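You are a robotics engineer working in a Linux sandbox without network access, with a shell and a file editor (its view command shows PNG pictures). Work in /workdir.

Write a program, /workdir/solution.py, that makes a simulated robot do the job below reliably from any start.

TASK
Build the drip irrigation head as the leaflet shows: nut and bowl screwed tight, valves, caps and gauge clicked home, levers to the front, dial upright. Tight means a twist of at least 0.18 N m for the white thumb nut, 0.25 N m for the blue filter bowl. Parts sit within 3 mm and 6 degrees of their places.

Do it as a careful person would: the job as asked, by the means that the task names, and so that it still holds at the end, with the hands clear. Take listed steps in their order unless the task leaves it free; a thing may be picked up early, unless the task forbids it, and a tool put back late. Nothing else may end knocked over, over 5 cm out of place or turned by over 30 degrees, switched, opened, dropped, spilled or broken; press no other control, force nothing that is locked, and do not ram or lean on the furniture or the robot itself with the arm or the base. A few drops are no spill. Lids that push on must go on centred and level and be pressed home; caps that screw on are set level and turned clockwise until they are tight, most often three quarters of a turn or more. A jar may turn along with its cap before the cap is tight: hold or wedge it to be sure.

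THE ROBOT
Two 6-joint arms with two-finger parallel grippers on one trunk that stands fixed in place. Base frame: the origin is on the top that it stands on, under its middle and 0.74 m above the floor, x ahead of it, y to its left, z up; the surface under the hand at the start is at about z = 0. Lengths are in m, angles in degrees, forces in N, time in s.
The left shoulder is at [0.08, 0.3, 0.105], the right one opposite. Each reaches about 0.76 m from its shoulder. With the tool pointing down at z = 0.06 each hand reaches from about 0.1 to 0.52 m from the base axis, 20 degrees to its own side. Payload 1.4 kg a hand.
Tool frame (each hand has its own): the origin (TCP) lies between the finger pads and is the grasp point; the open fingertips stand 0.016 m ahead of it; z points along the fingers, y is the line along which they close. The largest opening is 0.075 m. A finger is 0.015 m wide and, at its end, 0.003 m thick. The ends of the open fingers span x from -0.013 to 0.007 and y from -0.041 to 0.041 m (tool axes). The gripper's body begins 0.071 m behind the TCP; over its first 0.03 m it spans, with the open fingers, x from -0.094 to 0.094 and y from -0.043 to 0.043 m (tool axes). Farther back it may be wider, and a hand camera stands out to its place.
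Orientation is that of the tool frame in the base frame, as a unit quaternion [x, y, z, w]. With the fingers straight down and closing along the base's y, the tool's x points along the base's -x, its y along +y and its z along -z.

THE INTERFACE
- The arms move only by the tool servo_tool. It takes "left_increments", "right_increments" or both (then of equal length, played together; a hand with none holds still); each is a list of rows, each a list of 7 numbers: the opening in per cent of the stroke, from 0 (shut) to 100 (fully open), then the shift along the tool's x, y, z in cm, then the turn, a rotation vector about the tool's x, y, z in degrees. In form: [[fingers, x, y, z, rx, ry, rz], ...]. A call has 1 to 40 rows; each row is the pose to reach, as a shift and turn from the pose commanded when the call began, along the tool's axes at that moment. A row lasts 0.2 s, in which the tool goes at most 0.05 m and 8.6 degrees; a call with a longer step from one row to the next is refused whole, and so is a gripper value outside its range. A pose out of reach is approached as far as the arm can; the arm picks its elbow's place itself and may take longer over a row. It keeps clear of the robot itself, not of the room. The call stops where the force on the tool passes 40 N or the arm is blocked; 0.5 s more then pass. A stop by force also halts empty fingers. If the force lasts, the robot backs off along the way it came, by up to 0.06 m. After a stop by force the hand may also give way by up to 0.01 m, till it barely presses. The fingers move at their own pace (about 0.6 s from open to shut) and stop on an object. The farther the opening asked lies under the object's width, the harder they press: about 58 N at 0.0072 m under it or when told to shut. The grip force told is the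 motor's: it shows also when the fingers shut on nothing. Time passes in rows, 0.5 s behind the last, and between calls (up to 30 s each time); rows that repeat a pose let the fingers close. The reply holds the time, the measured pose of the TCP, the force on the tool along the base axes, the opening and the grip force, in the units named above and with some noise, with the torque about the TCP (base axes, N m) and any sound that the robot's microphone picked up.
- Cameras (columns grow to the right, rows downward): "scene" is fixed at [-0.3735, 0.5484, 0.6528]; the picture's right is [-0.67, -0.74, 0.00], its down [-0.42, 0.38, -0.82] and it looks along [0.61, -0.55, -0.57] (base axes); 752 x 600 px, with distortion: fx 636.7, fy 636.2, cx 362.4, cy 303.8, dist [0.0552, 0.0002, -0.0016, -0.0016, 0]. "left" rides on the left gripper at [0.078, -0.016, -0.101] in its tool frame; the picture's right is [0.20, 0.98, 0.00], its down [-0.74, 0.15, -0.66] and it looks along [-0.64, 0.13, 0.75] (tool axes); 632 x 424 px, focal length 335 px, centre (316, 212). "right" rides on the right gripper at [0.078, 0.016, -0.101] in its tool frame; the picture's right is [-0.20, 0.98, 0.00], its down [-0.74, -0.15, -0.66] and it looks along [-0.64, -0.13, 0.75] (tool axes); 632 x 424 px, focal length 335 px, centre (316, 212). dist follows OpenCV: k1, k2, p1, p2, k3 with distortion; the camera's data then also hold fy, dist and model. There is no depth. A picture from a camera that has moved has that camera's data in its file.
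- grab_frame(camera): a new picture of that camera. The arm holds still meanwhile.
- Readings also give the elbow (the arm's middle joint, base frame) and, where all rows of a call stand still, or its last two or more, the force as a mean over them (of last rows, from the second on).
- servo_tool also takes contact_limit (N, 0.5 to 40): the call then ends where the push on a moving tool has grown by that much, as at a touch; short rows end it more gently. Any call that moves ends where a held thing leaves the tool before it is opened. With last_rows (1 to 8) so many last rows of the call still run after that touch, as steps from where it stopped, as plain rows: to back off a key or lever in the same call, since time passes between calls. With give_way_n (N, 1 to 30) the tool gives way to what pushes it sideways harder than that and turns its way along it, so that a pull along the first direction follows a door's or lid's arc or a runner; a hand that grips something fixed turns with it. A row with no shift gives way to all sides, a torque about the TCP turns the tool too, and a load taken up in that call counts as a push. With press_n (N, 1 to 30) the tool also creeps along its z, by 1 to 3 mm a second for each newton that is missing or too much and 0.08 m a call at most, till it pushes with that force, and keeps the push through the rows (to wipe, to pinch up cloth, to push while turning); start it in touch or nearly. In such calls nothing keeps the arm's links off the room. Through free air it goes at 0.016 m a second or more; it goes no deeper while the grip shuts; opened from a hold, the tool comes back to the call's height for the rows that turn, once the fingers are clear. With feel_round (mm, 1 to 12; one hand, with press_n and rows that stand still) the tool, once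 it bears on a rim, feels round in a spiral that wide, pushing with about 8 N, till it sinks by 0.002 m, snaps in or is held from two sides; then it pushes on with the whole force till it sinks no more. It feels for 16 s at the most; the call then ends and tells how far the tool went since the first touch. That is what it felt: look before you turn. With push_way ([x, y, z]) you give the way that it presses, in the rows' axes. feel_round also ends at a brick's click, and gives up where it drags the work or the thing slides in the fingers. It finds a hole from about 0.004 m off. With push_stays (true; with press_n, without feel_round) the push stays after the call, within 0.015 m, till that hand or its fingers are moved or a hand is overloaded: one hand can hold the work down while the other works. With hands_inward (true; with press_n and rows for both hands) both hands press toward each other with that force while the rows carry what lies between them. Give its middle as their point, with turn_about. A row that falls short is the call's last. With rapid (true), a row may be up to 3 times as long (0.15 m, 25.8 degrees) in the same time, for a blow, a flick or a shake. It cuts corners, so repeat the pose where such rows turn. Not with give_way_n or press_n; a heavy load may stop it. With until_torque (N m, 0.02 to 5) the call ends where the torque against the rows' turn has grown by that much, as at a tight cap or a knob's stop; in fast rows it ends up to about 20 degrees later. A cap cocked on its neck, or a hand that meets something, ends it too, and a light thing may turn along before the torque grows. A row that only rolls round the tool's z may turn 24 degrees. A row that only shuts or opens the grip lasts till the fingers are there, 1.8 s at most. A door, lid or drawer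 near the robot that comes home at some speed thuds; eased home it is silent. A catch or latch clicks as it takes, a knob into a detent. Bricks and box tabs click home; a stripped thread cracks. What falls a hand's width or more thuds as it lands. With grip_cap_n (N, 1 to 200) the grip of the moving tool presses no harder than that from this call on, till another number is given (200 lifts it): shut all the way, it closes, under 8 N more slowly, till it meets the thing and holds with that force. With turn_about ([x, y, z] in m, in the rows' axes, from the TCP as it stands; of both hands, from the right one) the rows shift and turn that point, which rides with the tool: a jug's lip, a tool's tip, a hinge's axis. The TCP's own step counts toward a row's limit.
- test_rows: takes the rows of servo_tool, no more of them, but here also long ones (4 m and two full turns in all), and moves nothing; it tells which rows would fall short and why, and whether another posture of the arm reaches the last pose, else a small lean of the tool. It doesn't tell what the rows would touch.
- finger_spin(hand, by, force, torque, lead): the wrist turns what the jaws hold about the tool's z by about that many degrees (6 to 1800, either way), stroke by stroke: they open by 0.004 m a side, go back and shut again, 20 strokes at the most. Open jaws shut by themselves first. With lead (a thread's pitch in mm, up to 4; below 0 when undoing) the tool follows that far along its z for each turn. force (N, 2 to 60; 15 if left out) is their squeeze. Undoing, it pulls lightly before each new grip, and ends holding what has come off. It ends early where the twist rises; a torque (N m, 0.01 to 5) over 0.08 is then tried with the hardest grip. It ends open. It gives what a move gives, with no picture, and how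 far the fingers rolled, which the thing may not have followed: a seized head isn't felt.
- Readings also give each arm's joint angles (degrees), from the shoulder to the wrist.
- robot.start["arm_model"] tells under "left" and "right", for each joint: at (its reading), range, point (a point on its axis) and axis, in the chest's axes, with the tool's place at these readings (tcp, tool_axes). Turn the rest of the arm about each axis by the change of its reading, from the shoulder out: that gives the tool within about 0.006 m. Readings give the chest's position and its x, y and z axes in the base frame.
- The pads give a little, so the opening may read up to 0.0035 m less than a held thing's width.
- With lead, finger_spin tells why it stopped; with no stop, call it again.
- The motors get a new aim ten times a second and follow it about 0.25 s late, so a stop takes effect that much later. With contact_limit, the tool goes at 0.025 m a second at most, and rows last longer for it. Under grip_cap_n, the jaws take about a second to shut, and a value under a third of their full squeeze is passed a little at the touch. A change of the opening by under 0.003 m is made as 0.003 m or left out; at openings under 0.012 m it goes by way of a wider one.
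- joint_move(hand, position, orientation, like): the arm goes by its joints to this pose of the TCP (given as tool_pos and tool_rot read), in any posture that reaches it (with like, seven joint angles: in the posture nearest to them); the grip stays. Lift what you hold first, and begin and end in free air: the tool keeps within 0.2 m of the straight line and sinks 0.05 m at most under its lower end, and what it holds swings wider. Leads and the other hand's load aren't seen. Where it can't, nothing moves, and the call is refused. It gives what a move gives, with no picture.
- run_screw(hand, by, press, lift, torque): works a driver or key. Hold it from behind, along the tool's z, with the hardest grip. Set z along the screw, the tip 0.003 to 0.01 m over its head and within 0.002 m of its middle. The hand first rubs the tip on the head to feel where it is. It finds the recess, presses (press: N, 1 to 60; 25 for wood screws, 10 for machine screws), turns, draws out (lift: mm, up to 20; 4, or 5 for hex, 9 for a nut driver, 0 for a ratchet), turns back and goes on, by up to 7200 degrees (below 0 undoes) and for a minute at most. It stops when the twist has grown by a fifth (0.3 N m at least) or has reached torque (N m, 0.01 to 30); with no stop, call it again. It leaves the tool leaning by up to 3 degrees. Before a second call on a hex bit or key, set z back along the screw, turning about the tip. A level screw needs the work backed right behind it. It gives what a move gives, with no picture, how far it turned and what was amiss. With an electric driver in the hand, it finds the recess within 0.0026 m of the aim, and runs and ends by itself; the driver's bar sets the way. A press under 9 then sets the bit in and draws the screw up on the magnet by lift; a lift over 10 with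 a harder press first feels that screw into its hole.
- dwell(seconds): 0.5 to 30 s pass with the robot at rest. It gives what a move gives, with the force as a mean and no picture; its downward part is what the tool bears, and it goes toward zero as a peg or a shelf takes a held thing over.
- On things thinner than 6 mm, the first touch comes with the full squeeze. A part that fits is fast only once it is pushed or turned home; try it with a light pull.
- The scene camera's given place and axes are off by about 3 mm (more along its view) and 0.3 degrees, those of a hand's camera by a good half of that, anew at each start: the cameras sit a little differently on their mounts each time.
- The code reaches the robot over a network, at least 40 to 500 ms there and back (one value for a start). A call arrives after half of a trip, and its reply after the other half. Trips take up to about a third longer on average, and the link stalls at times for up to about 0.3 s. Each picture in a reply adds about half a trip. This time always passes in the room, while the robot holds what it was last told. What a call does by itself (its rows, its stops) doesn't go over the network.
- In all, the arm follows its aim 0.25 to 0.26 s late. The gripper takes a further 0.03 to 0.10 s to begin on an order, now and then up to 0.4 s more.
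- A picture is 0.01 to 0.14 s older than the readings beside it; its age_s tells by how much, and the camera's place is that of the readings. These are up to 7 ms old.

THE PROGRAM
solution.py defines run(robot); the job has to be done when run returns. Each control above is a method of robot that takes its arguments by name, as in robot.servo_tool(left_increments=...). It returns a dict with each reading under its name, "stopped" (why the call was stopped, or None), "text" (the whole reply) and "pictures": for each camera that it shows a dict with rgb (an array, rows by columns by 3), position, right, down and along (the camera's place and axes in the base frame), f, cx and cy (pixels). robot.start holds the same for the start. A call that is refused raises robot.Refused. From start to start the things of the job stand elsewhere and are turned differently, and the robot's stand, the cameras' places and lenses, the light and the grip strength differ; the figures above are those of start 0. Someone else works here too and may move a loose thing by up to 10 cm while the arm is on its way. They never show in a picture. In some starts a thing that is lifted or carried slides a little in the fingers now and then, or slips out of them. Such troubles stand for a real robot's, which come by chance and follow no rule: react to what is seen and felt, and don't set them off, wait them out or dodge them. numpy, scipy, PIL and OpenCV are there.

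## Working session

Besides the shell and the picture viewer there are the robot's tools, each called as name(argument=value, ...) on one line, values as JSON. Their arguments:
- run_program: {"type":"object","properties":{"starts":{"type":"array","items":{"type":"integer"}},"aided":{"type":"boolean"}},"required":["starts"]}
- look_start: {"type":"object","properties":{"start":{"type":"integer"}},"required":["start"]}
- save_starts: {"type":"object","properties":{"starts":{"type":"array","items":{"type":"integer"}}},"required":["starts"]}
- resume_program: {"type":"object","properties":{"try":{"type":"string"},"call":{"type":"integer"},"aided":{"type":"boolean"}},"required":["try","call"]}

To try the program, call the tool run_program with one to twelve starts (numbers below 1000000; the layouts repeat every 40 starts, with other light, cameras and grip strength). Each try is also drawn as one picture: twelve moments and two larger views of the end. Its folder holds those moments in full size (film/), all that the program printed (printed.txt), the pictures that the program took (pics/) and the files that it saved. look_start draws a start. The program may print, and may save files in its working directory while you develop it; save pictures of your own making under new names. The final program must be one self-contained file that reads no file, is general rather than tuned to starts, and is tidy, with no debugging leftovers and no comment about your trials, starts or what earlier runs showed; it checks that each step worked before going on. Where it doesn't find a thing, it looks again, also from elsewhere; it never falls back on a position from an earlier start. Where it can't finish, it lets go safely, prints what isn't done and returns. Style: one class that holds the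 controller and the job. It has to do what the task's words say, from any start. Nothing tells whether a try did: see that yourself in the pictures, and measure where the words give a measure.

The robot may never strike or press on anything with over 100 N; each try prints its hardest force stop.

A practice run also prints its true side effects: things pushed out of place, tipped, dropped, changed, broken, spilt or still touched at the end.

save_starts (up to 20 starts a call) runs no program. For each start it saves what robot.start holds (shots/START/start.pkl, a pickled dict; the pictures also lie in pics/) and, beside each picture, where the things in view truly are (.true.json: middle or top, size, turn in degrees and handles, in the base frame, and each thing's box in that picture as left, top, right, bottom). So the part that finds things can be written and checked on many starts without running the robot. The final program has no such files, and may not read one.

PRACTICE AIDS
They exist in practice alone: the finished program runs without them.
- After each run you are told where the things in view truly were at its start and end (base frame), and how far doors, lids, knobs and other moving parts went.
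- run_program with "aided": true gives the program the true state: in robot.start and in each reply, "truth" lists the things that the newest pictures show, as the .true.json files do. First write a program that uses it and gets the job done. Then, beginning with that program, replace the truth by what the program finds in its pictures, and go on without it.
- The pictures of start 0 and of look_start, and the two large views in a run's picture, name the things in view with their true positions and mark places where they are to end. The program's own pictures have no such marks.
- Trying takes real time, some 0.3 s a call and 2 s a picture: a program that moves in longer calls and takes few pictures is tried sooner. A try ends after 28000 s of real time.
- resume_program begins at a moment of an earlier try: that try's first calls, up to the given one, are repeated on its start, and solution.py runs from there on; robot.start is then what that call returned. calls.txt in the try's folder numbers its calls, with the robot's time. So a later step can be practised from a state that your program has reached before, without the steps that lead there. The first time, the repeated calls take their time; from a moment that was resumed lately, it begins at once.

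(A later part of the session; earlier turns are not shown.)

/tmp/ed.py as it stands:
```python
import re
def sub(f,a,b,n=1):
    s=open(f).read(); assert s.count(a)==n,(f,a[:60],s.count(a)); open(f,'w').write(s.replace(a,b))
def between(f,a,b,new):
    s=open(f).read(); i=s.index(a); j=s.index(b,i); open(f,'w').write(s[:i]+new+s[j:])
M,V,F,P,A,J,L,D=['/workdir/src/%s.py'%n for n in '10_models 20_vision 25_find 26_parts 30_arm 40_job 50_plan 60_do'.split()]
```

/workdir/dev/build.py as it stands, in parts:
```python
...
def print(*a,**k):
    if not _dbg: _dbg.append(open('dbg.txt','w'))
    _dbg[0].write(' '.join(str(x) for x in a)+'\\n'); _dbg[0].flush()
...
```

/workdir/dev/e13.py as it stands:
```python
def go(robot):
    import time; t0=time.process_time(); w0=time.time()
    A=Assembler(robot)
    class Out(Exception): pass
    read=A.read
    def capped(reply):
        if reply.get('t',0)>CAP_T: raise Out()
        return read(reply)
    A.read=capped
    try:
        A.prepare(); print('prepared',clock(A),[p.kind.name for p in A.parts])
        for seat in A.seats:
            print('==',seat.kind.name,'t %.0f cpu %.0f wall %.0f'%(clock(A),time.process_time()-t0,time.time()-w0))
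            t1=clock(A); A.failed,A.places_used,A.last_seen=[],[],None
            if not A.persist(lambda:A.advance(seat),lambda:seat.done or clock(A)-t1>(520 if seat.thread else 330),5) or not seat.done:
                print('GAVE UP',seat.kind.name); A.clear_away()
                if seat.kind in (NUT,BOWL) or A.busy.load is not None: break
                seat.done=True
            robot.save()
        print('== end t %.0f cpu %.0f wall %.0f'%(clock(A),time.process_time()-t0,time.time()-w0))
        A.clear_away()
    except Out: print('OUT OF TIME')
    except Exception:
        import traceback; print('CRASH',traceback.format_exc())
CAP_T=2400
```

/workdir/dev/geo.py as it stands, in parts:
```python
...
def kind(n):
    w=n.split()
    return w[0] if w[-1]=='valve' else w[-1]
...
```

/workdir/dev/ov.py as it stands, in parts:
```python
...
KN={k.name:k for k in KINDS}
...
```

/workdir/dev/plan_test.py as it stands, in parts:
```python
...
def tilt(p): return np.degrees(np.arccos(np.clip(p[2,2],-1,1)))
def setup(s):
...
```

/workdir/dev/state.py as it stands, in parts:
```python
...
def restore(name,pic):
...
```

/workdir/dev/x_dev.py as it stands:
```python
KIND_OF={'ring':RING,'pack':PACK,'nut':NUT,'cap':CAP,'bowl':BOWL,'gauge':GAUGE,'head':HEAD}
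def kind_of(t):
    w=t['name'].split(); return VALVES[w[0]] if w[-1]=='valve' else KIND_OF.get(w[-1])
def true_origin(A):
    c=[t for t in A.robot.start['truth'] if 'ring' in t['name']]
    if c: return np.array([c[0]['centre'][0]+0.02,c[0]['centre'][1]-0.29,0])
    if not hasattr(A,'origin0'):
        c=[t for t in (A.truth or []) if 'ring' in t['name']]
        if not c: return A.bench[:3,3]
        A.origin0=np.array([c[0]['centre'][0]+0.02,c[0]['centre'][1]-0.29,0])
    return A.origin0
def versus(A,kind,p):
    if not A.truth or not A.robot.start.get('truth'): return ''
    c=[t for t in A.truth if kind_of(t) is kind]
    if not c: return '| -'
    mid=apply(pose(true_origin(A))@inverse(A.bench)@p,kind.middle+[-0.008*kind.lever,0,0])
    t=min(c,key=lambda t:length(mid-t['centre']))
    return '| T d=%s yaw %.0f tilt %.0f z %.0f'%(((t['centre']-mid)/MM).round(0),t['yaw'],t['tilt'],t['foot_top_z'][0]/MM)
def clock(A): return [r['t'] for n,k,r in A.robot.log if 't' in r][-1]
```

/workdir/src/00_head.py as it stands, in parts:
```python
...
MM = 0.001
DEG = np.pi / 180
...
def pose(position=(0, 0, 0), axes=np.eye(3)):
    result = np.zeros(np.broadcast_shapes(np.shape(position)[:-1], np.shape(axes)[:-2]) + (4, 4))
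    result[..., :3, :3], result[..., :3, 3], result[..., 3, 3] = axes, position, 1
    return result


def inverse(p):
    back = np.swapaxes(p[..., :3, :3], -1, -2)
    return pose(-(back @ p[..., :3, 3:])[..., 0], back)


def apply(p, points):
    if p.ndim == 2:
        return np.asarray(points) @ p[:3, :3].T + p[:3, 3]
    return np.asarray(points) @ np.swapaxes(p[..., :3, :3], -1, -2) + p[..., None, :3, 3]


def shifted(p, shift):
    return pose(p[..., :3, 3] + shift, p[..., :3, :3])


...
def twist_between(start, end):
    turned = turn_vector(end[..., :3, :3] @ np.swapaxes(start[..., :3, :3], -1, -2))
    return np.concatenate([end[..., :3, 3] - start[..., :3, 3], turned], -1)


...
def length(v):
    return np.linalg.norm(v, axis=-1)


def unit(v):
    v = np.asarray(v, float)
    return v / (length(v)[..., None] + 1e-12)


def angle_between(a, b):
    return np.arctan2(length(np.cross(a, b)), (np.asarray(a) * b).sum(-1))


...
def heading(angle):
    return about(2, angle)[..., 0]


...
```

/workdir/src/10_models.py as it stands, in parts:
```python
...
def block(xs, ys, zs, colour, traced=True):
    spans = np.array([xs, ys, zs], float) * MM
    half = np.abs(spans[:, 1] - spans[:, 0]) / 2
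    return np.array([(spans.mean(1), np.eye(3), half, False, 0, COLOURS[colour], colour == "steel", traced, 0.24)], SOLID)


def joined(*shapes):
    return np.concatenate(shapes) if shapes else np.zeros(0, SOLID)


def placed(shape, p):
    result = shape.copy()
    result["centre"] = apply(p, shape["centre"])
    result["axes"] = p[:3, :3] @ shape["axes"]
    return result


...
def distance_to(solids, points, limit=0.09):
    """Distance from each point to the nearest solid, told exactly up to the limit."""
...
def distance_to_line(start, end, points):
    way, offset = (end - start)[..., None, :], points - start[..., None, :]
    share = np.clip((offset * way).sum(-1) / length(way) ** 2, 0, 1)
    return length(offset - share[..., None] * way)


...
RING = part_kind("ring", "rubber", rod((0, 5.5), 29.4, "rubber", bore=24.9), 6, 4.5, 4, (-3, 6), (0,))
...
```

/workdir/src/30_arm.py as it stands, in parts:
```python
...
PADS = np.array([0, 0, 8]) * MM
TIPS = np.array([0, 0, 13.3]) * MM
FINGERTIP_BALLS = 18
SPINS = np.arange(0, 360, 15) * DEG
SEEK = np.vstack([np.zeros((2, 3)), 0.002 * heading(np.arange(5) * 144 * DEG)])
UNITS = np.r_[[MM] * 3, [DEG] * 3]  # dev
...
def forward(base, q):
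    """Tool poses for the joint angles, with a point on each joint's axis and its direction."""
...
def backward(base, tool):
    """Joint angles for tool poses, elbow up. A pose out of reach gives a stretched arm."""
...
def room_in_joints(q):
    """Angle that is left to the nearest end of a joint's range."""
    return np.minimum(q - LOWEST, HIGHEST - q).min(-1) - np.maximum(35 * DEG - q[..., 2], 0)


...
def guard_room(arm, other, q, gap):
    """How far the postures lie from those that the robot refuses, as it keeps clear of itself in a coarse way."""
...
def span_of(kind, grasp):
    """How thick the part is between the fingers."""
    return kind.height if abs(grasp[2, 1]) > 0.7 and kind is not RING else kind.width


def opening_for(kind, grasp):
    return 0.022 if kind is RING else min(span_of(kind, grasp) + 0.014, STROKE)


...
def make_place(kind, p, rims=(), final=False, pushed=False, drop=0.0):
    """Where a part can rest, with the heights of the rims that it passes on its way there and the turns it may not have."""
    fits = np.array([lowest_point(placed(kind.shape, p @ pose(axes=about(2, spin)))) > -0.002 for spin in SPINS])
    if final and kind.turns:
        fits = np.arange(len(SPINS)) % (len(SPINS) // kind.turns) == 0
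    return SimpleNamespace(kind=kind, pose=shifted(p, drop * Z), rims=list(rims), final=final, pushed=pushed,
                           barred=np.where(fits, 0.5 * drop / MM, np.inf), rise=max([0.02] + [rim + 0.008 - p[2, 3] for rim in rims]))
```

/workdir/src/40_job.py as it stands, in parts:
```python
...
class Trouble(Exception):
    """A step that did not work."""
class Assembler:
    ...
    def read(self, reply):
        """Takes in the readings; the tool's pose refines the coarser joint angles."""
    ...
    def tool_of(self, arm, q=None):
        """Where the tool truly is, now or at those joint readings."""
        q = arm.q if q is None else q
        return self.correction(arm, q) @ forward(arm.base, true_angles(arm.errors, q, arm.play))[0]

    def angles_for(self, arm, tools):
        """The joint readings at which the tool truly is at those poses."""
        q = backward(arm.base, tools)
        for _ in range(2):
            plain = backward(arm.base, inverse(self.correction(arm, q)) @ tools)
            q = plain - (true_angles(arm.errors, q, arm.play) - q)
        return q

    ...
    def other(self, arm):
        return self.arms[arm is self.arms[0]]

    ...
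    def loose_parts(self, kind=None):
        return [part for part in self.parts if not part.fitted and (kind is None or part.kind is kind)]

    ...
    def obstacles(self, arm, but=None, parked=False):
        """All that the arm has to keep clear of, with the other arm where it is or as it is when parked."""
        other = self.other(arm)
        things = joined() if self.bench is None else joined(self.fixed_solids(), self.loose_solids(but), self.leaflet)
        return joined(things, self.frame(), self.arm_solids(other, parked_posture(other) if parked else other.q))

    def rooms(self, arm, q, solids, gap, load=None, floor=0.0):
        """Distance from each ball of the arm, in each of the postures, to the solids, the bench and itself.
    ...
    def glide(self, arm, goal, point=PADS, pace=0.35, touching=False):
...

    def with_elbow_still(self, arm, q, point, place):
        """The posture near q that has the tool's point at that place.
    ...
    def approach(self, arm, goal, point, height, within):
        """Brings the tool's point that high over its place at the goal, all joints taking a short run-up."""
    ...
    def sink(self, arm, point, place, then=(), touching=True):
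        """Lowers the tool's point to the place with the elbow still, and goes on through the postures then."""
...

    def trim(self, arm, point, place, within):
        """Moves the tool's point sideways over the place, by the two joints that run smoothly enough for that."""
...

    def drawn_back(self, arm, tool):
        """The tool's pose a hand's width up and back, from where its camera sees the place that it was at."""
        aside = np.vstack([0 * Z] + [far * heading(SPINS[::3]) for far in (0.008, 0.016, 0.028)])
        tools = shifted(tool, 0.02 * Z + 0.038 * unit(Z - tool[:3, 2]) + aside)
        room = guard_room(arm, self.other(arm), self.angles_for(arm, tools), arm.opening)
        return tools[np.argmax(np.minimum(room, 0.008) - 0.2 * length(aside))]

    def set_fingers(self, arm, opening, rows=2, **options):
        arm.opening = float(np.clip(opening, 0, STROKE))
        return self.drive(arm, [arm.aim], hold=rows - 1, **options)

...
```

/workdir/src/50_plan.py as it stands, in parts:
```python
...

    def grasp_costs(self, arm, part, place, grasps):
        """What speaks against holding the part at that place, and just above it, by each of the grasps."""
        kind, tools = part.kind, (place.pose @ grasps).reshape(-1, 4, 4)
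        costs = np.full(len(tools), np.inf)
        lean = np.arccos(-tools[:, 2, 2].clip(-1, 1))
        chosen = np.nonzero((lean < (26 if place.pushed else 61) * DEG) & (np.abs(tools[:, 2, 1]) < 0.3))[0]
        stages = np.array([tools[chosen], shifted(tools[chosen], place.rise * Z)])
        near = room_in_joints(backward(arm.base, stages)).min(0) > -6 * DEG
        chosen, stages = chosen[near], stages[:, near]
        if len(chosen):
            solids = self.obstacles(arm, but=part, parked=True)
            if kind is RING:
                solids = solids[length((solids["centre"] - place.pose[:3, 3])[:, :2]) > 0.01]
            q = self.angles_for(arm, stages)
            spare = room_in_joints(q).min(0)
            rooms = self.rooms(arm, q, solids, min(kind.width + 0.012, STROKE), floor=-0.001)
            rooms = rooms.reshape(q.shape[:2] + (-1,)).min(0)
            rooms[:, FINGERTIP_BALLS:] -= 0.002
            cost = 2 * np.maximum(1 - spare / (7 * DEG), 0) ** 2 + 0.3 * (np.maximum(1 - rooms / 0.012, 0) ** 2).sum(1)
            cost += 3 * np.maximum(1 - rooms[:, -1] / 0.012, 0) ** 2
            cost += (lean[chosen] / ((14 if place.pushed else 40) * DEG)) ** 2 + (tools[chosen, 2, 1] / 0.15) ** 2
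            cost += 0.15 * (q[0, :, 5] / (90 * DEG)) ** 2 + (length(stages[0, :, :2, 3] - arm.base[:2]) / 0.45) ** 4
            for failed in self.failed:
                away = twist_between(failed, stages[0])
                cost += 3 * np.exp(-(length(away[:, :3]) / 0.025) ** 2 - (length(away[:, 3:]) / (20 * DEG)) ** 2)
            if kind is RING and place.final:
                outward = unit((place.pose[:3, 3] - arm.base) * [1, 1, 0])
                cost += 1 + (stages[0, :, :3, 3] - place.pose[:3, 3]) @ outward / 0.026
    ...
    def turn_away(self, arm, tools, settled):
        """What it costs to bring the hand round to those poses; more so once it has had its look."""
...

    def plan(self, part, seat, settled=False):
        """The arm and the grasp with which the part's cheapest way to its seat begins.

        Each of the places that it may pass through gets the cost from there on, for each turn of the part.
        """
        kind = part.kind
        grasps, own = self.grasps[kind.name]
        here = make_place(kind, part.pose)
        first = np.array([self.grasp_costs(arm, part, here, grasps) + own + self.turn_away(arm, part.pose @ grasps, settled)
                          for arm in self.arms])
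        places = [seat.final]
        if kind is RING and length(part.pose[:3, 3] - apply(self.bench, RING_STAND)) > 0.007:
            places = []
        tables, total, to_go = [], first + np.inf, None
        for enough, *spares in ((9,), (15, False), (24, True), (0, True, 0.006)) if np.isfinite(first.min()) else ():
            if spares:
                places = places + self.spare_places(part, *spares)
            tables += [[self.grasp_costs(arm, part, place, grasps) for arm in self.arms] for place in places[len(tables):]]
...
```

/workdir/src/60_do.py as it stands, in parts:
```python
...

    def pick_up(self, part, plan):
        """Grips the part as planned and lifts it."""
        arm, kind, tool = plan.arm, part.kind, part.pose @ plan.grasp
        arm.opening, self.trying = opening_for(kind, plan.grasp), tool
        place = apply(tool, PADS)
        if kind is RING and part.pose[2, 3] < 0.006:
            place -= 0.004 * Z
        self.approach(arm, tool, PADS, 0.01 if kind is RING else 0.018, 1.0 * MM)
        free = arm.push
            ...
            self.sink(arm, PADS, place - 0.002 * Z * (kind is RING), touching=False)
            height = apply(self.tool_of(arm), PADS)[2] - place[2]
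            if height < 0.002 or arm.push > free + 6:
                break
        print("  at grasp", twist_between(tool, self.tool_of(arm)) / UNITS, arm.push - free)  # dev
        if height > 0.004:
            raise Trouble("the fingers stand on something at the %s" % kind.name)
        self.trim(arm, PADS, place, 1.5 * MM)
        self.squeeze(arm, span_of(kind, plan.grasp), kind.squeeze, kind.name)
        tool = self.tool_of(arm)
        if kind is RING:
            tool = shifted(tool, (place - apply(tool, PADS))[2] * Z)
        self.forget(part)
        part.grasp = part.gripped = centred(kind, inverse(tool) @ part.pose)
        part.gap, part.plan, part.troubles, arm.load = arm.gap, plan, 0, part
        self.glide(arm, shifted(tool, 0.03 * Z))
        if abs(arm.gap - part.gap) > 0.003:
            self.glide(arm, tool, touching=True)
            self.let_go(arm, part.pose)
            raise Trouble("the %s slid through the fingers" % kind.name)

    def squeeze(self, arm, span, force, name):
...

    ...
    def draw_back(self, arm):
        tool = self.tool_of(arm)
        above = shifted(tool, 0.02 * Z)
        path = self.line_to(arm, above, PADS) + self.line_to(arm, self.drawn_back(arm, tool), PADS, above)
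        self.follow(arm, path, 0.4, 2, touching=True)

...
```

```bash
cd /workdir/dev && export OMP_NUM_THREADS=1 && cat > cands.py <<'E'
"""cands.py RUN PIC KIND: the best first grasps, with the guard's room"""
from state import *
A,arm,v=restore(sys.argv[1],int(sys.argv[2])); kind=KN[sys.argv[3]]
tool=A.tool_of(arm)
part=min(A.loose_parts(kind),key=lambda p:length(p.pose[:3,3]-tool[:3,3]))
print('part',(part.pose[:3,3]/MM).round(),part.pose[:3,2].round(2),'rel base',((part.pose[:3,3]-arm.base)/MM).round())
g,own=A.grasps[kind.name]; here=make_place(kind,part.pose)
c=A.grasp_costs(arm,part,here,g)+own
print('finite',np.isfinite(c).sum())
for i in np.argsort(c.ravel())[:int(sys.argv[4]) if len(sys.argv)>4 else 10]:
    s,t=np.unravel_index(i,c.shape)
    if not np.isfinite(c[s,t]): break
    T=part.pose@g[s,t]; q=A.angles_for(arm,np.array([T,shifted(T,0.018*Z)])); op=opening_for(kind,g[s,t])
    qe=A.with_elbow_still(arm,q[0],PADS,apply(T,PADS)+0.018*Z)
    gr=guard_room(arm,A.other(arm),np.vstack([q,qe]),op)/MM
    print(s,t,'c %.1f'%c[s,t],'lean %.0f'%(angle_between(T[:3,2],-Z)/DEG),(q[0]/DEG).round().astype(int),gr.round())
s=[s for s in A.seats if s.kind is kind and not s.done][0]
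p=A.plan(part,s); print('plan',p.cost)
E
python3 cands.py 032_start148 640 head; python3 cands.py 032_start158 676 head; python3 cands.py 032_start135 192 pack; python3 ov.py /tmp/a.png 3 0.8 032_start148:640,032_start158:676,032_start135:192
```

```text
part [ 141. -343.   13.] [ 0.75  0.66 -0.03] rel base [ 81. -43. -92.]
finite 3
1 49 c 17.4 lean 26 [  3  -6 145  64   3 -41] [ 6.  1. -7.]
1 50 c 22.4 lean 22 [ -1 -11 146  64   1 -44] [  2.  -2. -12.]
8 73 c 23.9 lean 29 [-39   2 139  63  -3   9] [-2.  0. -5.]
plan 30.884121658250802
part [ 143. -276.   13.] [ 0.12 -0.99 -0.01] rel base [ 83.  24. -92.]
finite 2
23 46 c 17.9 lean 37 [-42   4 145  66 -16  42] [ 0. -1. -6.]
23 47 c 23.9 lean 32 [-39  -2 146  66 -15  45] [ 1. -3. -9.]
plan 25.375120246503208
part [160. 281.  -0.] [-0.  0.  1.] rel base [ 100.  -18. -105.]
finite 11
2 35 c 3.9 lean 0 [  5 -26 150  56   2 -31] [ 9.  4. -4.]
2 34 c 7.9 lean 5 [  7 -20 148  57   4 -28] [14.  9.  2.]
5 28 c 10.6 lean 35 [ 42   4 144  62  20 -34] [11.  4. -0.]
5 29 c 10.6 lean 30 [ 40  -2 146  61  19 -37] [ 8.  1. -4.]
1 35 c 14.1 lean 0 [  0 -25 149  56   2 -20] [4. 7. 3.]
1 36 c 15.2 lean 5 [ -2 -32 152  55   0 -22] [4. 6. 0.]
1 37 c 16.3 lean 10 [ -4 -38 154  55  -1 -24] [ 5.  3. -5.]
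3 34 c 17.6 lean 5 [ 12 -22 149  58   5 -38] [ 5. -1. -8.]
19 32 c 22.7 lean 15 [-37 -15 148  59  -7  32] [-2. -1. -8.]
2 36 c 22.7 lean 5 [  1 -32 152  56  -1 -34] [  4.  -2. -10.]
plan 4.70611722731362Traceback (most recent call last):
  File "/workdir/dev/ov.py", line 15, in <module>
    run,ps=a.split(':'); Ls=looks(run)
    ^^^^^^
ValueError: too many values to unpack (expected 2)
```

View /tmp/a.png

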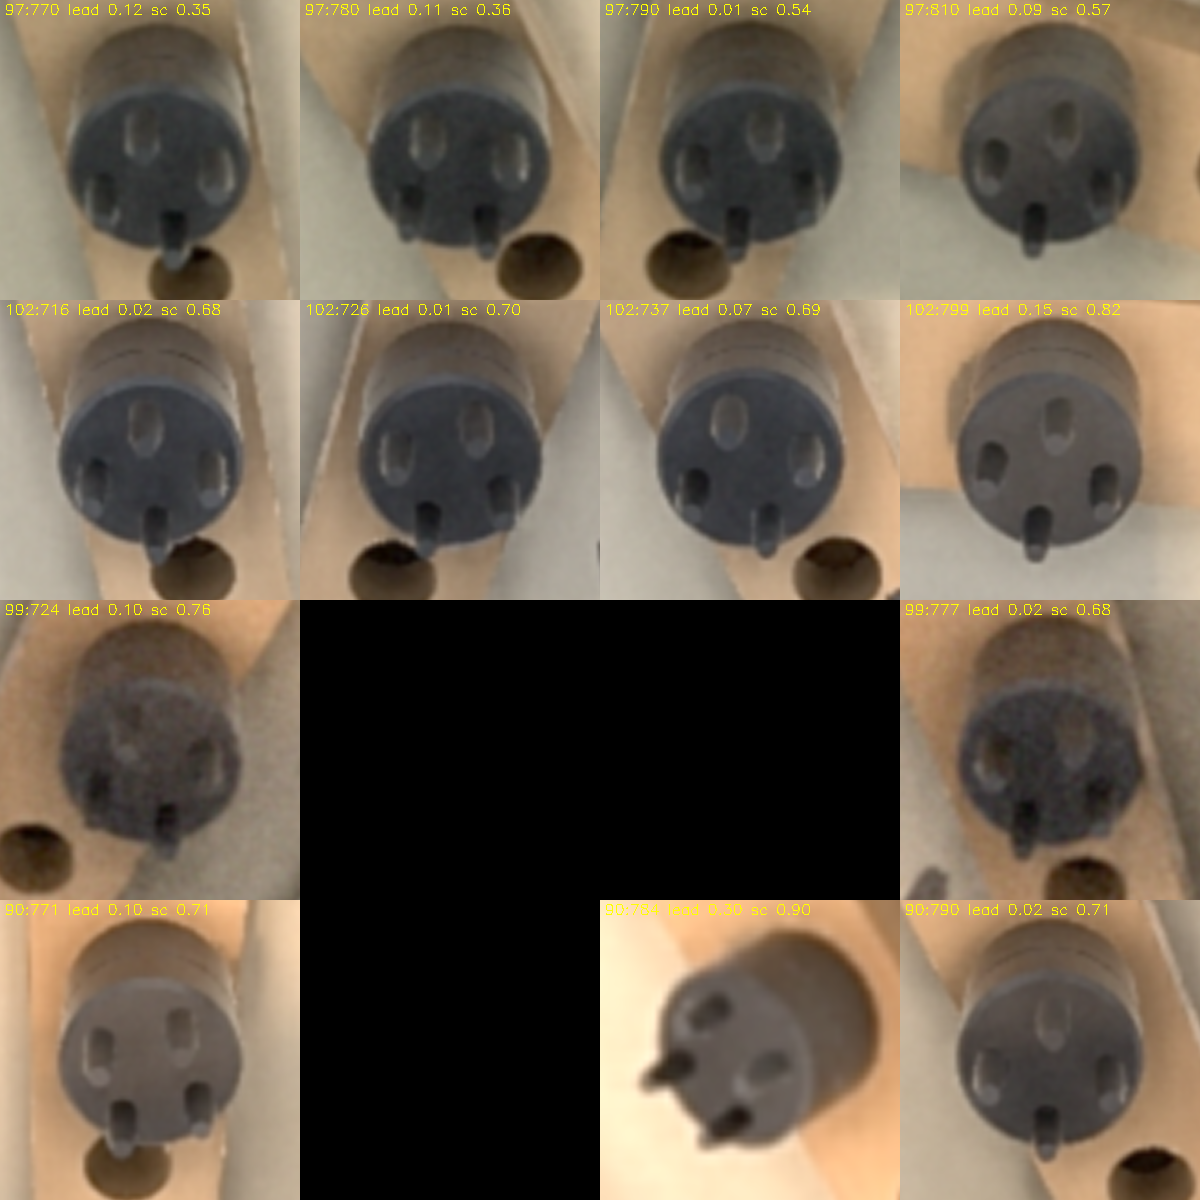

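```bash
cd /workdir/dev && export OMP_NUM_THREADS=1 && python3 ov.py /tmp/a.png 3 0.8 032_start148:640 032_start158:676 032_start135:192
```

```text
(no output)
```

View /tmp/a.png

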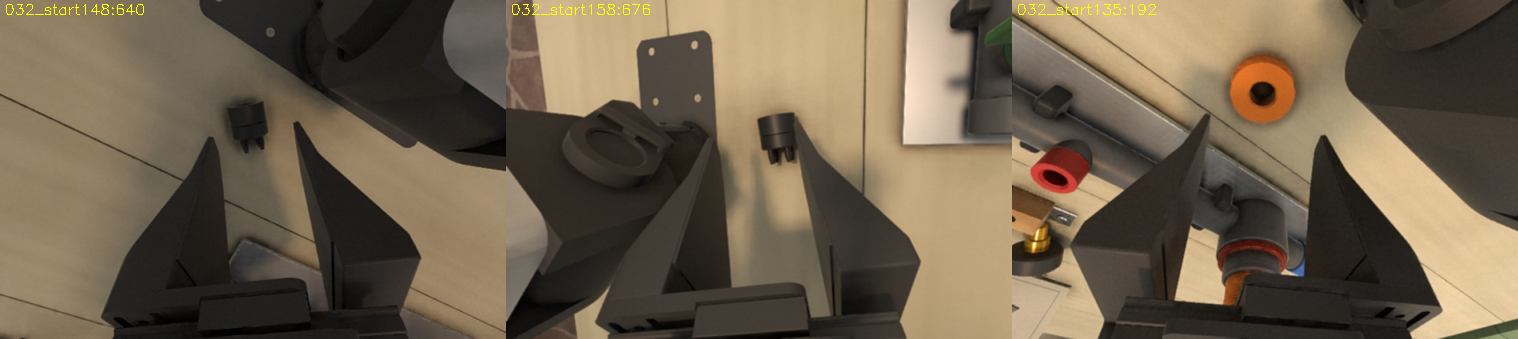

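```bash
cd /workdir/dev && export OMP_NUM_THREADS=1 && cat > bind.py <<'E'
from state import *
def terms(arm,other,q,gap):
    tools, points, _ = forward(arm.base, q); half = gap / 2 / MM
    hand = [(x, sign * y, z, r) for x, y, z, r in ((-8, half - 2.5, -14, 43), (-3, half + 14.5, -61, 39), (-58, 33, -64, 58)) for sign in (-1, 1)]
    hand = np.array(hand + [(83, -19 * arm.side, -116, 40)]) * MM
    centres = np.concatenate([apply(tools, hand[:, :3]), points[:, 3:5], points[:, 2:4].mean(1, keepdims=True)], 1)
    feet = joined(*[placed(block((-13, 13), (-83, 83), (-50, 50), "black"), pose(one.base * [1, 1, 0])) for one in (arm, other)])
    f=distance_to(feet, centres.reshape(-1, 3), 0.13).reshape(len(q), -1)- np.r_[hand[:, 3], 0.06, 0.079, 0.06]
    own = distance_to_line(points[:, 1], points[:, 2], centres[:, :len(hand)]) - 0.021 - hand[:, 3]
    w=((points[:, 4] - arm.base) * heading(q[:, 0])).sum(1)-0.05
    return 'foot %d:%.0f own %d:%.0f w %.0f'%(f[0].argmin(),f[0].min()/MM-2,own[0].argmin(),own[0].min()/MM-2,w[0]/MM-2)
for name,pic,k in (('032_start148',640,'head'),('032_start158',676,'head'),('032_start135',192,'pack')):
    A,arm,v=restore(name,pic); kind=KN[k]; tool=A.tool_of(arm)
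    part=min(A.loose_parts(kind),key=lambda p:length(p.pose[:3,3]-tool[:3,3]))
    g,own=A.grasps[kind.name]; T=(part.pose@g).reshape(-1,4,4); ok=np.isfinite(own).ravel()
    print(name)
    for a in A.arms:
        lean=np.arccos(-T[:,2,2].clip(-1,1)); sel=np.nonzero(ok&(lean<75*DEG)&(abs(T[:,2,1])<0.55))[0]
        q=A.angles_for(a,T[sel]); sp=room_in_joints(q); good=(sp>0)&(length(forward(a.base,backward(a.base,T[sel]))[0][:,:3,3]-T[sel,:3,3])<1e-4)
        sel,q,sp=sel[good],q[good],sp[good]
        if not len(sel): continue
        R=A.rooms(a,q,A.obstacles(a,but=part,parked=True),kind.width+0.012,floor=-0.001)
        o=np.argsort(-np.minimum(R[:,-1],R[:,:-1].min(1)+0.012))[:7]
        for i in o: print(' ',a.name[0],np.unravel_index(sel[i],own.shape)[0],np.unravel_index(sel[i],own.shape)[1],'lean %.0f roll %.2f'%(lean[sel[i]]/DEG,T[sel[i],2,1]),(q[i]/DEG).round().astype(int),'real %d:%.0f guard %.0f'%(R[i,:-1].argmin(),R[i,:-1].min()/MM,R[i,-1]/MM),terms(a,A.other(a),q[i][None],kind.width+0.012))
E
python3 bind.py; grep -n "ARM_FOOT\|^MAST\|^HEAD\|^PACK\|^NUT\|^CAP\|^BENCH_TOP" -A1 ../src/10_models.py | head -40
```

```text
032_start148
  l 10 29 lean 66 roll 0.52 [-75  51  78 -11  42  53] real 51:-31 guard -23 foot 4:-4 own 4:311 w 466
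  l 11 29 lean 63 roll 0.28 [-74  57  61   9  48  47] real 51:-29 guard -24 foot 0:14 own 4:293 w 492
  l 12 30 lean 67 roll 0.02 [-71  67  42  23  58  39] real 51:-37 guard -11 foot 0:19 own 4:268 w 518
  l 11 30 lean 68 roll 0.28 [-73  57  65   1  53  44] real 51:-40 guard -17 foot 0:16 own 4:291 w 491
  l 10 30 lean 71 roll 0.52 [-74  52  80 -17  47  51] real 51:-41 guard -15 foot 4:-1 own 4:305 w 467
  l 10 28 lean 62 roll 0.52 [-77  50  77  -6  37  54] real 47:-25 guard -31 foot 4:-6 own 4:316 w 466
  l 11 28 lean 58 roll 0.28 [-75  57  57  17  43  49] real 51:-24 guard -32 foot 0:13 own 4:293 w 495
  r 2 52 lean 29 roll 0.48 [-18  -5 142  67  -9 -63] real 0:-2 guard 11 foot 1:24 own 3:11 w 127
  r 2 51 lean 31 roll 0.48 [-14  -2 141  67  -7 -60] real 0:-2 guard 14 foot 1:25 own 3:14 w 132
  r 2 50 lean 33 roll 0.48 [-10   2 140  67  -5 -56] real 0:-3 guard 16 foot 1:25 own 3:16 w 138
  r 2 49 lean 36 roll 0.48 [ -6   5 139  68  -3 -53] real 0:-3 guard 19 foot 1:25 own 3:19 w 143
  r 2 53 lean 29 roll 0.48 [-23  -7 142  68 -11 -67] real 0:-2 guard 9 foot 1:23 own 3:9 w 122
  r 2 48 lean 39 roll 0.48 [ -2   9 138  68  -1 -51] real 0:-3 guard 21 foot 1:25 own 3:21 w 149
  r 2 54 lean 29 roll 0.48 [-28  -9 143  68 -13 -71] real 4:-2 guard 7 foot 1:21 own 3:7 w 117
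032_start158
  l 22 64 lean 59 roll -0.44 [-74  40  93 -11  22 -19] real 5:-3 guard 8 foot 0:17 own 6:306 w 422
  l 22 63 lean 54 roll -0.44 [-74  42  86  -1  24 -16] real 5:-3 guard 5 foot 0:18 own 6:292 w 435
  l 22 62 lean 50 roll -0.44 [-74  45  77  10  25 -14] real 5:-3 guard 3 foot 0:19 own 6:274 w 448
  l 22 61 lean 46 roll -0.44 [-74  49  68  21  26 -12] real 5:-3 guard 1 foot 0:20 own 6:250 w 463
  l 22 65 lean 63 roll -0.44 [-75  39  99 -21  20 -21] real 51:-11 guard 11 foot 2:15 own 6:318 w 410
  l 22 60 lean 42 roll -0.44 [-74  54  55  34  27  -9] real 5:-3 guard -1 foot 0:20 own 6:222 w 477
  l 22 59 lean 39 roll -0.44 [-74  62  37  49  28  -6] real 5:-3 guard -2 foot 0:21 own 6:184 w 492
  r 22 50 lean 30 roll -0.44 [-20  -1 141  70  -4  67] real 1:-2 guard 10 foot 4:24 own 4:10 w 128
  r 10 15 lean 27 roll 0.44 [ 33  -3 141  70  -4 -66] real 0:-1 guard 10 foot 5:13 own 3:10 w 129
  r 22 49 lean 33 roll -0.44 [-25   2 141  70  -6  64] real 1:-2 guard 13 foot 4:20 own 4:13 w 131
  r 22 48 lean 36 roll -0.44 [-29   5 141  70  -8  60] real 1:-2 guard 15 foot 4:16 own 2:15 w 134
  r 22 47 lean 39 roll -0.44 [-32   8 141  70 -10  57] real 1:-2 guard 13 foot 4:13 own 2:16 w 138
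  r 10 16 lean 26 roll 0.44 [ 28  -5 141  71  -6 -70] real 0:-1 guard 9 foot 5:18 own 3:9 w 125
  r 10 17 lean 26 roll 0.44 [ 23  -7 141  71  -9 -74] real 4:-1 guard 8 foot 1:21 own 3:8 w 122
032_start135
  l 2 34 lean 5 roll -0.00 [  7 -20 148  57   4 -28] real 47:1 guard 14 foot 3:38 own 3:14 w 101
  l 5 28 lean 35 roll -0.00 [ 42   4 145  62  20 -34] real 45:1 guard 12 foot 5:18 own 3:12 w 128
  l 2 35 lean 0 roll -0.00 [  5 -26 150  56   2 -31] real 1:3 guard 9 foot 3:33 own 3:9 w 88
  l 5 29 lean 30 roll -0.00 [ 40  -2 146  61  19 -37] real 1:3 guard 8 foot 5:18 own 3:8 w 119
  l 3 33 lean 10 roll -0.00 [ 15 -17 147  58   7 -35] real 46:-6 guard 10 foot 3:34 own 3:10 w 106
  l 2 33 lean 10 roll -0.00 [  9 -14 145  58   5 -26] real 47:-6 guard 19 foot 1:42 own 3:19 w 115
  l 3 34 lean 5 roll -0.00 [ 12 -23 149  58   5 -38] real 46:1 guard 5 foot 3:30 own 3:5 w 94
  r 8 46 lean 55 roll 0.00 [ 72  46  76   9 -39 -29] real 51:-12 guard 5 foot 1:22 own 5:306 w 452
  r 8 45 lean 50 roll 0.00 [ 73  48  69  19 -35 -31] real 51:-4 guard -3 foot 1:21 own 6:294 w 460
  r 9 44 lean 45 roll 0.00 [ 73  61  40  49 -40 -50] real 51:-15 guard -1 foot 1:27 own 6:250 w 488
  r 9 45 lean 50 roll 0.00 [ 71  57  50  40 -45 -49] real 51:-17 guard 7 foot 1:28 own 5:264 w 483
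  r 7 46 lean 55 roll -0.00 [ 75  41  87  -3 -25 -15] real 51:-11 guard -6 foot 1:16 own 6:318 w 433
  r 9 46 lean 55 roll 0.00 [ 70  55  57  31 -49 -47] real 51:-19 guard 15 foot 1:30 own 5:270 w 477
  r 8 44 lean 45 roll 0.00 [ 74  51  61  28 -32 -33] real 48:2 guard -11 foot 1:20 own 6:274 w 469
82:BENCH_TOP = np.array([[-360, -585], [500, 585]]) * MM
83-FIXTURES = joined(
--
143:PACK = part_kind("pack", "orange", rod((0, 13.2), 20.8, "orange", bore=8.4), 14, 42, 8, (0, 14), (0, 90), squeeze=20)
144:NUT = part_kind("nut", "white", rod((0, 14), 18, "white", bore=3.9), 15, 36, 8, (0, 15), (0, 90), squeeze=35)
145:CAP = part_kind("cap", "white", joined(rod((0, 11), 11.4, "white", bore=6.5), rod((11, 16.5), 11.4, "white")),
146-                18, 23, 9, (0, 18), (0, 90, 180))
--
153:HEAD = part_kind("head", "black", joined(rod((0, 13), 12.6, "black", bore=6.5), rod((13, 20.8), 12.6, "black"),
154-                                         *[rod((20.8, 31), 1.7, "black", (x, y)) for x in (-5.5, 5.5) for y in (-5.5, 5.5)]),
--
161:MAST = joined(rod((0, 50), 52, "steel", traced=False), rod((50, 100), 40, "black", traced=False),
162-              beam(np.array([0, 0, 0.07]), np.array([-0.3, 0, 0.75]), 30))
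163:ARM_FOOT = joined(rod((0, 150), 40, "black", traced=False), block((-38, 38), (-103, 103), (0, 8), "black", False))
164-HAND = joined(block((-95, 10), (-70, 70), (-100, -55), "black", False), block((-45, 10), (-55, 55), (-55, 18), "black", False),
```

```bash
cd /workdir && cp -r src src_bak_032 && cat > /tmp/e1.py <<'E'
exec(open('/tmp/ed.py').read())
between(J,'    def drawn_back(self, arm, tool):','    def set_fingers','''    def guard_room_at(self, arm, tools):
        return guard_room(arm, self.other(arm), self.angles_for(arm, tools), arm.opening)

    def lifted(self, arm, tool, shift):
        """The tool's pose after that shift, and as far aside as the robot's guard asks for and the bench allows."""
        aside = np.vstack([0 * Z] + [far * length(shift) * heading(SPINS[::2]) for far in (0.15, 0.3, 0.5, 0.75)])
        tools = shifted(tool, shift + aside)
        if self.guard_room_at(arm, tools[:1])[0] > GUARD_ROOM:
            return tools[0]
        rooms = self.rooms(arm, self.angles_for(arm, tools), self.obstacles(arm, parked=True), arm.opening)
        free = rooms[:, :-1].min(1)
        merits = np.minimum(rooms[:, -1], GUARD_ROOM) + 2 * np.minimum(free, min(free[0], 0.005)) - 0.2 * length(aside)
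        return tools[merits.argmax()]

    def drawn_back(self, arm, tool):
        """The tool's pose a hand's width up and back, from where its camera sees the place that it was at."""
        return self.lifted(arm, tool, 0.02 * Z + 0.038 * unit(Z - tool[:3, 2]))

''')
sub(A,'FINGERTIP_BALLS = 18\n','FINGERTIP_BALLS = 18\nGUARD_ROOM = 0.013\n')
sub(D,'above = shifted(tool, 0.02 * Z)\n','above = self.lifted(arm, tool, 0.02 * Z)\n')
between(D,'    def pick_up(self, part, plan):','        self.squeeze(arm, span_of(kind','''    def come_down(self, arm, tool, place, clearance, deeper):
        """Brings the pads to the place from straight above."""
        self.approach(arm, tool, PADS, clearance, 1.0 * MM)
        free = arm.push
        for _ in range(3):
            self.sink(arm, PADS, place - deeper * Z, touching=False)
            height = apply(self.tool_of(arm), PADS)[2] - place[2]
            if height < 0.002 or arm.push > free + 6:
                break
        print("  at grasp", twist_between(tool, self.tool_of(arm)) / UNITS, arm.push - free)  # dev
        if height > 0.004:
            raise Trouble("the fingers stand on something")
        self.trim(arm, PADS, place, 1.5 * MM)

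    def slip_in(self, arm, tool):
        """Brings the fingers to that pose along their own line, going on wherever the robot's guard stops them."""
        for back, within in ((0.024, 0.003), (0, 0.002)):
            goal = tool @ pose(-back * Z)
            for _ in range(3):
                with suppress(Trouble):
                    self.glide(arm, goal, pace=0.25, touching=True)
                miss = np.abs(apply(inverse(goal) @ self.tool_of(arm), PADS) - PADS)
                print("  slip in", back, twist_between(goal, self.tool_of(arm)) / UNITS, miss / MM, arm.force, self.guard_room_at(arm, goal[None]) / MM)  # dev
                if miss[1] < within and miss.max() < 2 * within:
                    break
        if miss.max() > 0.005:
            raise Trouble("the fingers do not get round the part")

    def pick_up(self, part, plan):
        """Grips the part as planned and lifts it."""
        arm, kind, tool = plan.arm, part.kind, part.pose @ plan.grasp
        arm.opening, self.trying = opening_for(kind, plan.grasp), tool
        place, slanted = apply(tool, PADS), abs(tool[2, 1]) > SLANT
        if kind is RING:
            place -= 0.004 * Z * (part.pose[2, 3] < 0.006)
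            self.come_down(arm, tool, place, 0.01, 0.002)
        elif slanted or self.guard_room_at(arm, shifted(tool, np.outer([0, 0.02], Z))).min() < 2 * GUARD_ROOM:
            self.slip_in(arm, tool @ pose(-0.003 * slanted * Z))
        else:
            self.come_down(arm, tool, place, 0.018, 0)
''')
sub(D,'        self.glide(arm, shifted(tool, 0.03 * Z))\n        if abs(arm.gap','        self.glide(arm, self.lifted(arm, tool, 0.03 * Z))\n        if abs(arm.gap')
sub(A,'GUARD_ROOM = 0.013\n','GUARD_ROOM = 0.013\nSLANT = 0.3\n')
sub(L,'def grasp_costs(self, arm, part, place, grasps):\n        """What speaks against holding the part at that place, and just above it, by each of the grasps."""',
 'def grasp_costs(self, arm, part, place, grasps, slant=SLANT):\n        """What speaks against holding the part at that place, and just above it, by each of the grasps.\n\n        Fingers that close on a steeper slant than usual stay a little higher, off the bench.\n        """')
sub(L,'(np.abs(tools[:, 2, 1]) < 0.3))[0]\n','(np.abs(tools[:, 2, 1]) < slant))[0]\n        tools = shifted(tools, np.outer(np.abs(tools[:, 2, 1]) > SLANT, 0.004 * Z))\n')
sub(L,'cost += 3 * np.maximum(1 - rooms[:, -1] / 0.012, 0) ** 2','cost += 10 * np.maximum(1 - rooms[:, -1] / GUARD_ROOM, 0) ** 2')
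sub(L,'''        first = np.array([self.grasp_costs(arm, part, here, grasps) + own + self.turn_away(arm, part.pose @ grasps, settled)
                          for arm in self.arms])''','''        slant = 0.51 if kind is not RING and abs(part.pose[2, 2]) < 0.6 else SLANT
        first = np.array([self.grasp_costs(arm, part, here, grasps, slant) + own
                          + self.turn_away(arm, part.pose @ grasps, settled) for arm in self.arms])''')
E
python3 /tmp/e1.py && python3 dev/build.py dev/x_dev.py dev/e13.py && python3 dev/names.py | grep undefined; cd dev; export OMP_NUM_THREADS=1; sed -i 's/c=A.grasp_costs(arm,part,here,g)+own/c=A.grasp_costs(arm,part,here,g,0.51 if abs(part.pose[2,2])<0.6 else 0.3)+own/' cands.py; python3 cands.py 032_start148 640 head 6; python3 cands.py 032_start158 676 head 6; python3 cands.py 032_start135 192 pack 6; cat plan_test.py; grep -n "def shifted" -A6 ../src/00_head.py
```

```text
part [ 141. -343.   13.] [ 0.75  0.66 -0.03] rel base [ 81. -43. -92.]
finite 15
2 50 c 12.2 lean 33 [-10   2 140  67  -5 -56] [15. 12.  5.]
2 49 c 12.4 lean 36 [ -6   5 139  68  -3 -53] [18. 14.  8.]
2 51 c 12.9 lean 31 [-14  -2 141  67  -7 -60] [13. 10.  2.]
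2 52 c 14.2 lean 29 [-18  -5 142  67  -9 -63] [10.  7. -1.]
2 53 c 15.9 lean 29 [-23  -7 142  68 -11 -67] [ 8.  5. -3.]
2 54 c 17.9 lean 29 [-28  -9 143  68 -13 -71] [ 6.  4. -5.]
plan 25.629056922925052
part [ 143. -276.   13.] [ 0.12 -0.99 -0.01] rel base [ 83.  24. -92.]
finite 31
10 14 c 11.6 lean 29 [ 37   0 140  70  -1 -62] [8. 9. 2.]
10 15 c 11.7 lean 27 [ 33  -3 141  70  -4 -66] [9. 8. 0.]
22 47 c 11.9 lean 39 [-32   8 141  70 -10  57] [13. 12.  7.]
10 16 c 12.3 lean 26 [ 28  -5 141  71  -6 -70] [ 8.  7. -1.]
22 48 c 12.6 lean 36 [-29   5 141  70  -8  60] [14. 10.  5.]
10 17 c 12.8 lean 26 [ 23  -7 141  71  -9 -74] [ 7.  7. -2.]
plan 25.335008797595457
part [160. 281.  -0.] [-0.  0.  1.] rel base [ 100.  -18. -105.]
finite 11
2 35 c 9.6 lean 0 [  5 -26 150  56   2 -31] [ 9.  4. -4.]
2 34 c 9.6 lean 5 [  7 -20 148  57   4 -28] [14.  9.  2.]
5 28 c 15.1 lean 35 [ 42   4 144  62  20 -34] [11.  4. -0.]
5 29 c 18.6 lean 30 [ 40  -2 146  61  19 -37] [ 8.  1. -4.]
1 35 c 19.6 lean 0 [  0 -25 149  56   2 -20] [4. 7. 3.]
1 36 c 20.9 lean 5 [ -2 -32 152  55   0 -22] [4. 6. 0.]
plan 10.472212896403201
"""offline: plans every step of a layout from the true start poses"""
from data import *
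import time
class R:
    def note(self,*a,**k): pass
def tilt(p): return np.degrees(np.arccos(np.clip(p[2,2],-1,1)))
def setup(s):
    r=R(); r.start=pickle.load(open(f'/workdir/shots/{s}/start.pkl','rb')); A=Assembler(r); A.bench=pose(origin(s)); A.make_seats()
    lf=[t for t in truth(s) if 'leaflet' in t['name']]
    if lf:
        yaw=(lf[0]['yaw']+90)*DEG; A.leaflet=placed(LEAFLET,pose(np.array(lf[0]['centre'])*[1,1,0]-0.096*heading(yaw),about(2,yaw)))
    T=[]
    for t in truth(s):
        if kind_of(t) and not any(u['name']==t['name'] and length(np.array(u['centre'])-t['centre'])<0.012 for u in T): T.append(t)
    for t in T:
        k=kind_of(t); p=true_pose(t,k)
        if t['tilt']>20:
            rest=min(k.rests,key=lambda r:abs(tilt(r)-t['tilt'])); yaw=t['yaw']+(180 if k is HEAD else 90 if 'valve' in k.name else 0)
            p=pose(np.array(t['centre'])*[1,1,0],about(2,yaw*DEG))@rest
        A.parts.append(SimpleNamespace(kind=k,pose=p,fitted=False,quality=2,turn_known=True))
    for arm in A.arms: arm.q=parked_posture(arm)
    return A
def simulate(A,s,verbose=False):
    out=[]
    for seat in A.seats:
        c=A.loose_parts(seat.kind); w=seat.kind.name.split()[0][:4]
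        if not c:
            A.parts.append(SimpleNamespace(kind=seat.kind,pose=seat.pose,fitted=True)); seat.done=True; out.append(w+':?'); continue
        part=min(c,key=lambda p:A.plan(p,seat).cost) if len(c)>1 else c[0]; txt=''; c0=None
        for hop in range(5):
            pl=A.plan(part,seat); c0=pl.cost if c0 is None else c0
            if not np.isfinite(pl.cost): txt+='FAIL(t%.0f at %s)'%(tilt(part.pose),part.pose[:2,3].round(2)); break
            arm=pl.arm; A.busy=arm; part.grasp=inverse(pl.grasp); A.forget(part); arm.load=part
            place,target=(setattr(part,"plan",pl),A.choose_place(arm,False))[1]; arm.load=None; A.parts.append(part)
            txt+=arm.name[0].upper()+('' if place.final else 's' if place is seat.loose else 'r' if place.rims else 'b' if tilt(target)<5 else 'l')
            if verbose: print(w,arm.name,'lean %.0f -> %.0f'%(180-tilt(part.pose@pl.grasp),180-tilt(target@pl.grasp)),'cost %.1f'%pl.cost,target[:3,3].round(3))
            part.pose=target
            if place.final: break
        if seat.thread:
            try: a,tl=A.best_stroke(part,seat); txt+='*%s%d'%(a.name[0],len(tl))
            except Trouble: txt+='NOSTROKE'
        if len(txt)>1 or c0>9: out.append('%s:%s(%.0f)'%(w,txt,c0))
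        part.pose=seat.pose; part.fitted=True; seat.done=True
    return ' '.join(o for o in out if not o.endswith('?'))
if __name__=='__main__':
    for s in map(int,sys.argv[1:]):
        t=time.time(); A=setup(s); n=len(A.parts); print(s,n,simulate(A,s,len(sys.argv)==2),'%.0fs'%(time.time()-t),flush=True)
54:def shifted(p, shift):
55-    return pose(p[..., :3, 3] + shift, p[..., :3, :3])
56-
57-
58-def nudged(p, twist):
59-    """The pose shifted by twist[:3] and turned about its origin by twist[3:] (base axes)."""
60-    return pose(p[:3, 3] + twist[:3], turn(twist[3:]) @ p[:3, :3])
```

```bash
cd /workdir/dev && export OMP_NUM_THREADS=1 && cat > cramped.py <<'E'
from plan_test import *
for s in range(40):
    A=setup(s); out=[]
    for part in list(A.parts):
        d=min(length((part.pose[:3,3]-a.base)[:2]) for a in A.arms)
        if d>0.2: continue
        seat=[x for x in A.seats if x.kind is part.kind][0]; pl=A.plan(part,seat)
        if not np.isfinite(pl.cost): out.append('%s INF d%.0f'%(part.kind.name,d/MM)); continue
        T=part.pose@pl.grasp; pl.arm.opening=opening_for(part.kind,pl.grasp); g=A.guard_room_at(pl.arm,shifted(T,np.outer([0,0.02],Z))).min()
        if g<0.035 or abs(T[2,1])>SLANT: out.append('%s%s d%.0f g%.0f c%.0f%s'%(part.kind.name,'(l)' if tilt(part.pose)>20 else '',d/MM,g/MM,pl.cost,' SL' if abs(T[2,1])>SLANT else ''))
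    if out: print(s,'; '.join(out),flush=True)
E
python3 cramped.py; cat x_dev.py | head -70
```

```text
0 nut d197 g24 c1; head d108 g14 c3; head d157 g20 c2
1 pack d168 g17 c2
2 pack d143 g13 c2; head d145 g26 c2; head(l) d159 g28 c10; head(l) d136 g13 c19
3 head d189 g23 c2; head d144 g19 c2
4 pack d157 g21 c2; head d111 g14 c2
6 head d114 g16 c1; head(l) d167 g26 c24
7 pack d133 g16 c2
8 head d168 g16 c1
9 head(l) d156 g12 c20; head d142 g22 c1
10 head(l) d155 g33 c15; head d132 g32 c1
11 head d121 g16 c2; head d127 g24 c2
12 pack d119 g12 c2; pack d129 g16 c2; head d135 g17 c4
13 pack d138 g7 c6
15 pack d104 g8 c5; pack d141 g17 c2
16 pack d171 g26 c2
17 pack d107 g17 c2; head d170 g17 c2
18 pack d166 g16 c2
20 pack d148 g15 c2; head(l) d164 g24 c16
21 head d119 g17 c2
22 head(l) d79 g1 c27
23 head(l) d124 g15 c16
24 head d168 g20 c3
25 pack d122 g21 c2; head d111 g17 c2
26 head d136 g13 c2
27 pack d188 g35 c2; head d127 g13 c2
28 head(l) d83 g7 c32; head d151 g24 c2; head d199 g35 c2
29 nut d144 g32 c1; head(l) d177 g18 c24
30 pack d153 g14 c2; head d169 g22 c2
31 pack d189 g29 c2; head d126 g20 c1; head d190 g24 c2
32 pack d146 g20 c2; head d110 g15 c1
33 ring d157 g21 c0; head d141 g16 c3
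34 head(l) d174 g17 c23
35 pack d172 g27 c2; head d131 g24 c2
36 nut d192 g30 c1; head d111 g14 c2; head(l) d134 g16 c19
37 head d123 g18 c1; head d158 g31 c2
38 head(l) d92 g14 c27 SL; head d150 g26 c2; head d164 g20 c2; head(l) d190 g23 c15
39 pack d198 g17 c2; pack d120 g32 c2
KIND_OF={'ring':RING,'pack':PACK,'nut':NUT,'cap':CAP,'bowl':BOWL,'gauge':GAUGE,'head':HEAD}
def kind_of(t):
    w=t['name'].split(); return VALVES[w[0]] if w[-1]=='valve' else KIND_OF.get(w[-1])
def true_origin(A):
    c=[t for t in A.robot.start['truth'] if 'ring' in t['name']]
    if c: return np.array([c[0]['centre'][0]+0.02,c[0]['centre'][1]-0.29,0])
    if not hasattr(A,'origin0'):
        c=[t for t in (A.truth or []) if 'ring' in t['name']]
        if not c: return A.bench[:3,3]
        A.origin0=np.array([c[0]['centre'][0]+0.02,c[0]['centre'][1]-0.29,0])
    return A.origin0
def versus(A,kind,p):
    if not A.truth or not A.robot.start.get('truth'): return ''
    c=[t for t in A.truth if kind_of(t) is kind]
    if not c: return '| -'
    mid=apply(pose(true_origin(A))@inverse(A.bench)@p,kind.middle+[-0.008*kind.lever,0,0])
    t=min(c,key=lambda t:length(mid-t['centre']))
    return '| T d=%s yaw %.0f tilt %.0f z %.0f'%(((t['centre']-mid)/MM).round(0),t['yaw'],t['tilt'],t['foot_top_z'][0]/MM)
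def clock(A): return [r['t'] for n,k,r in A.robot.log if 't' in r][-1]
```

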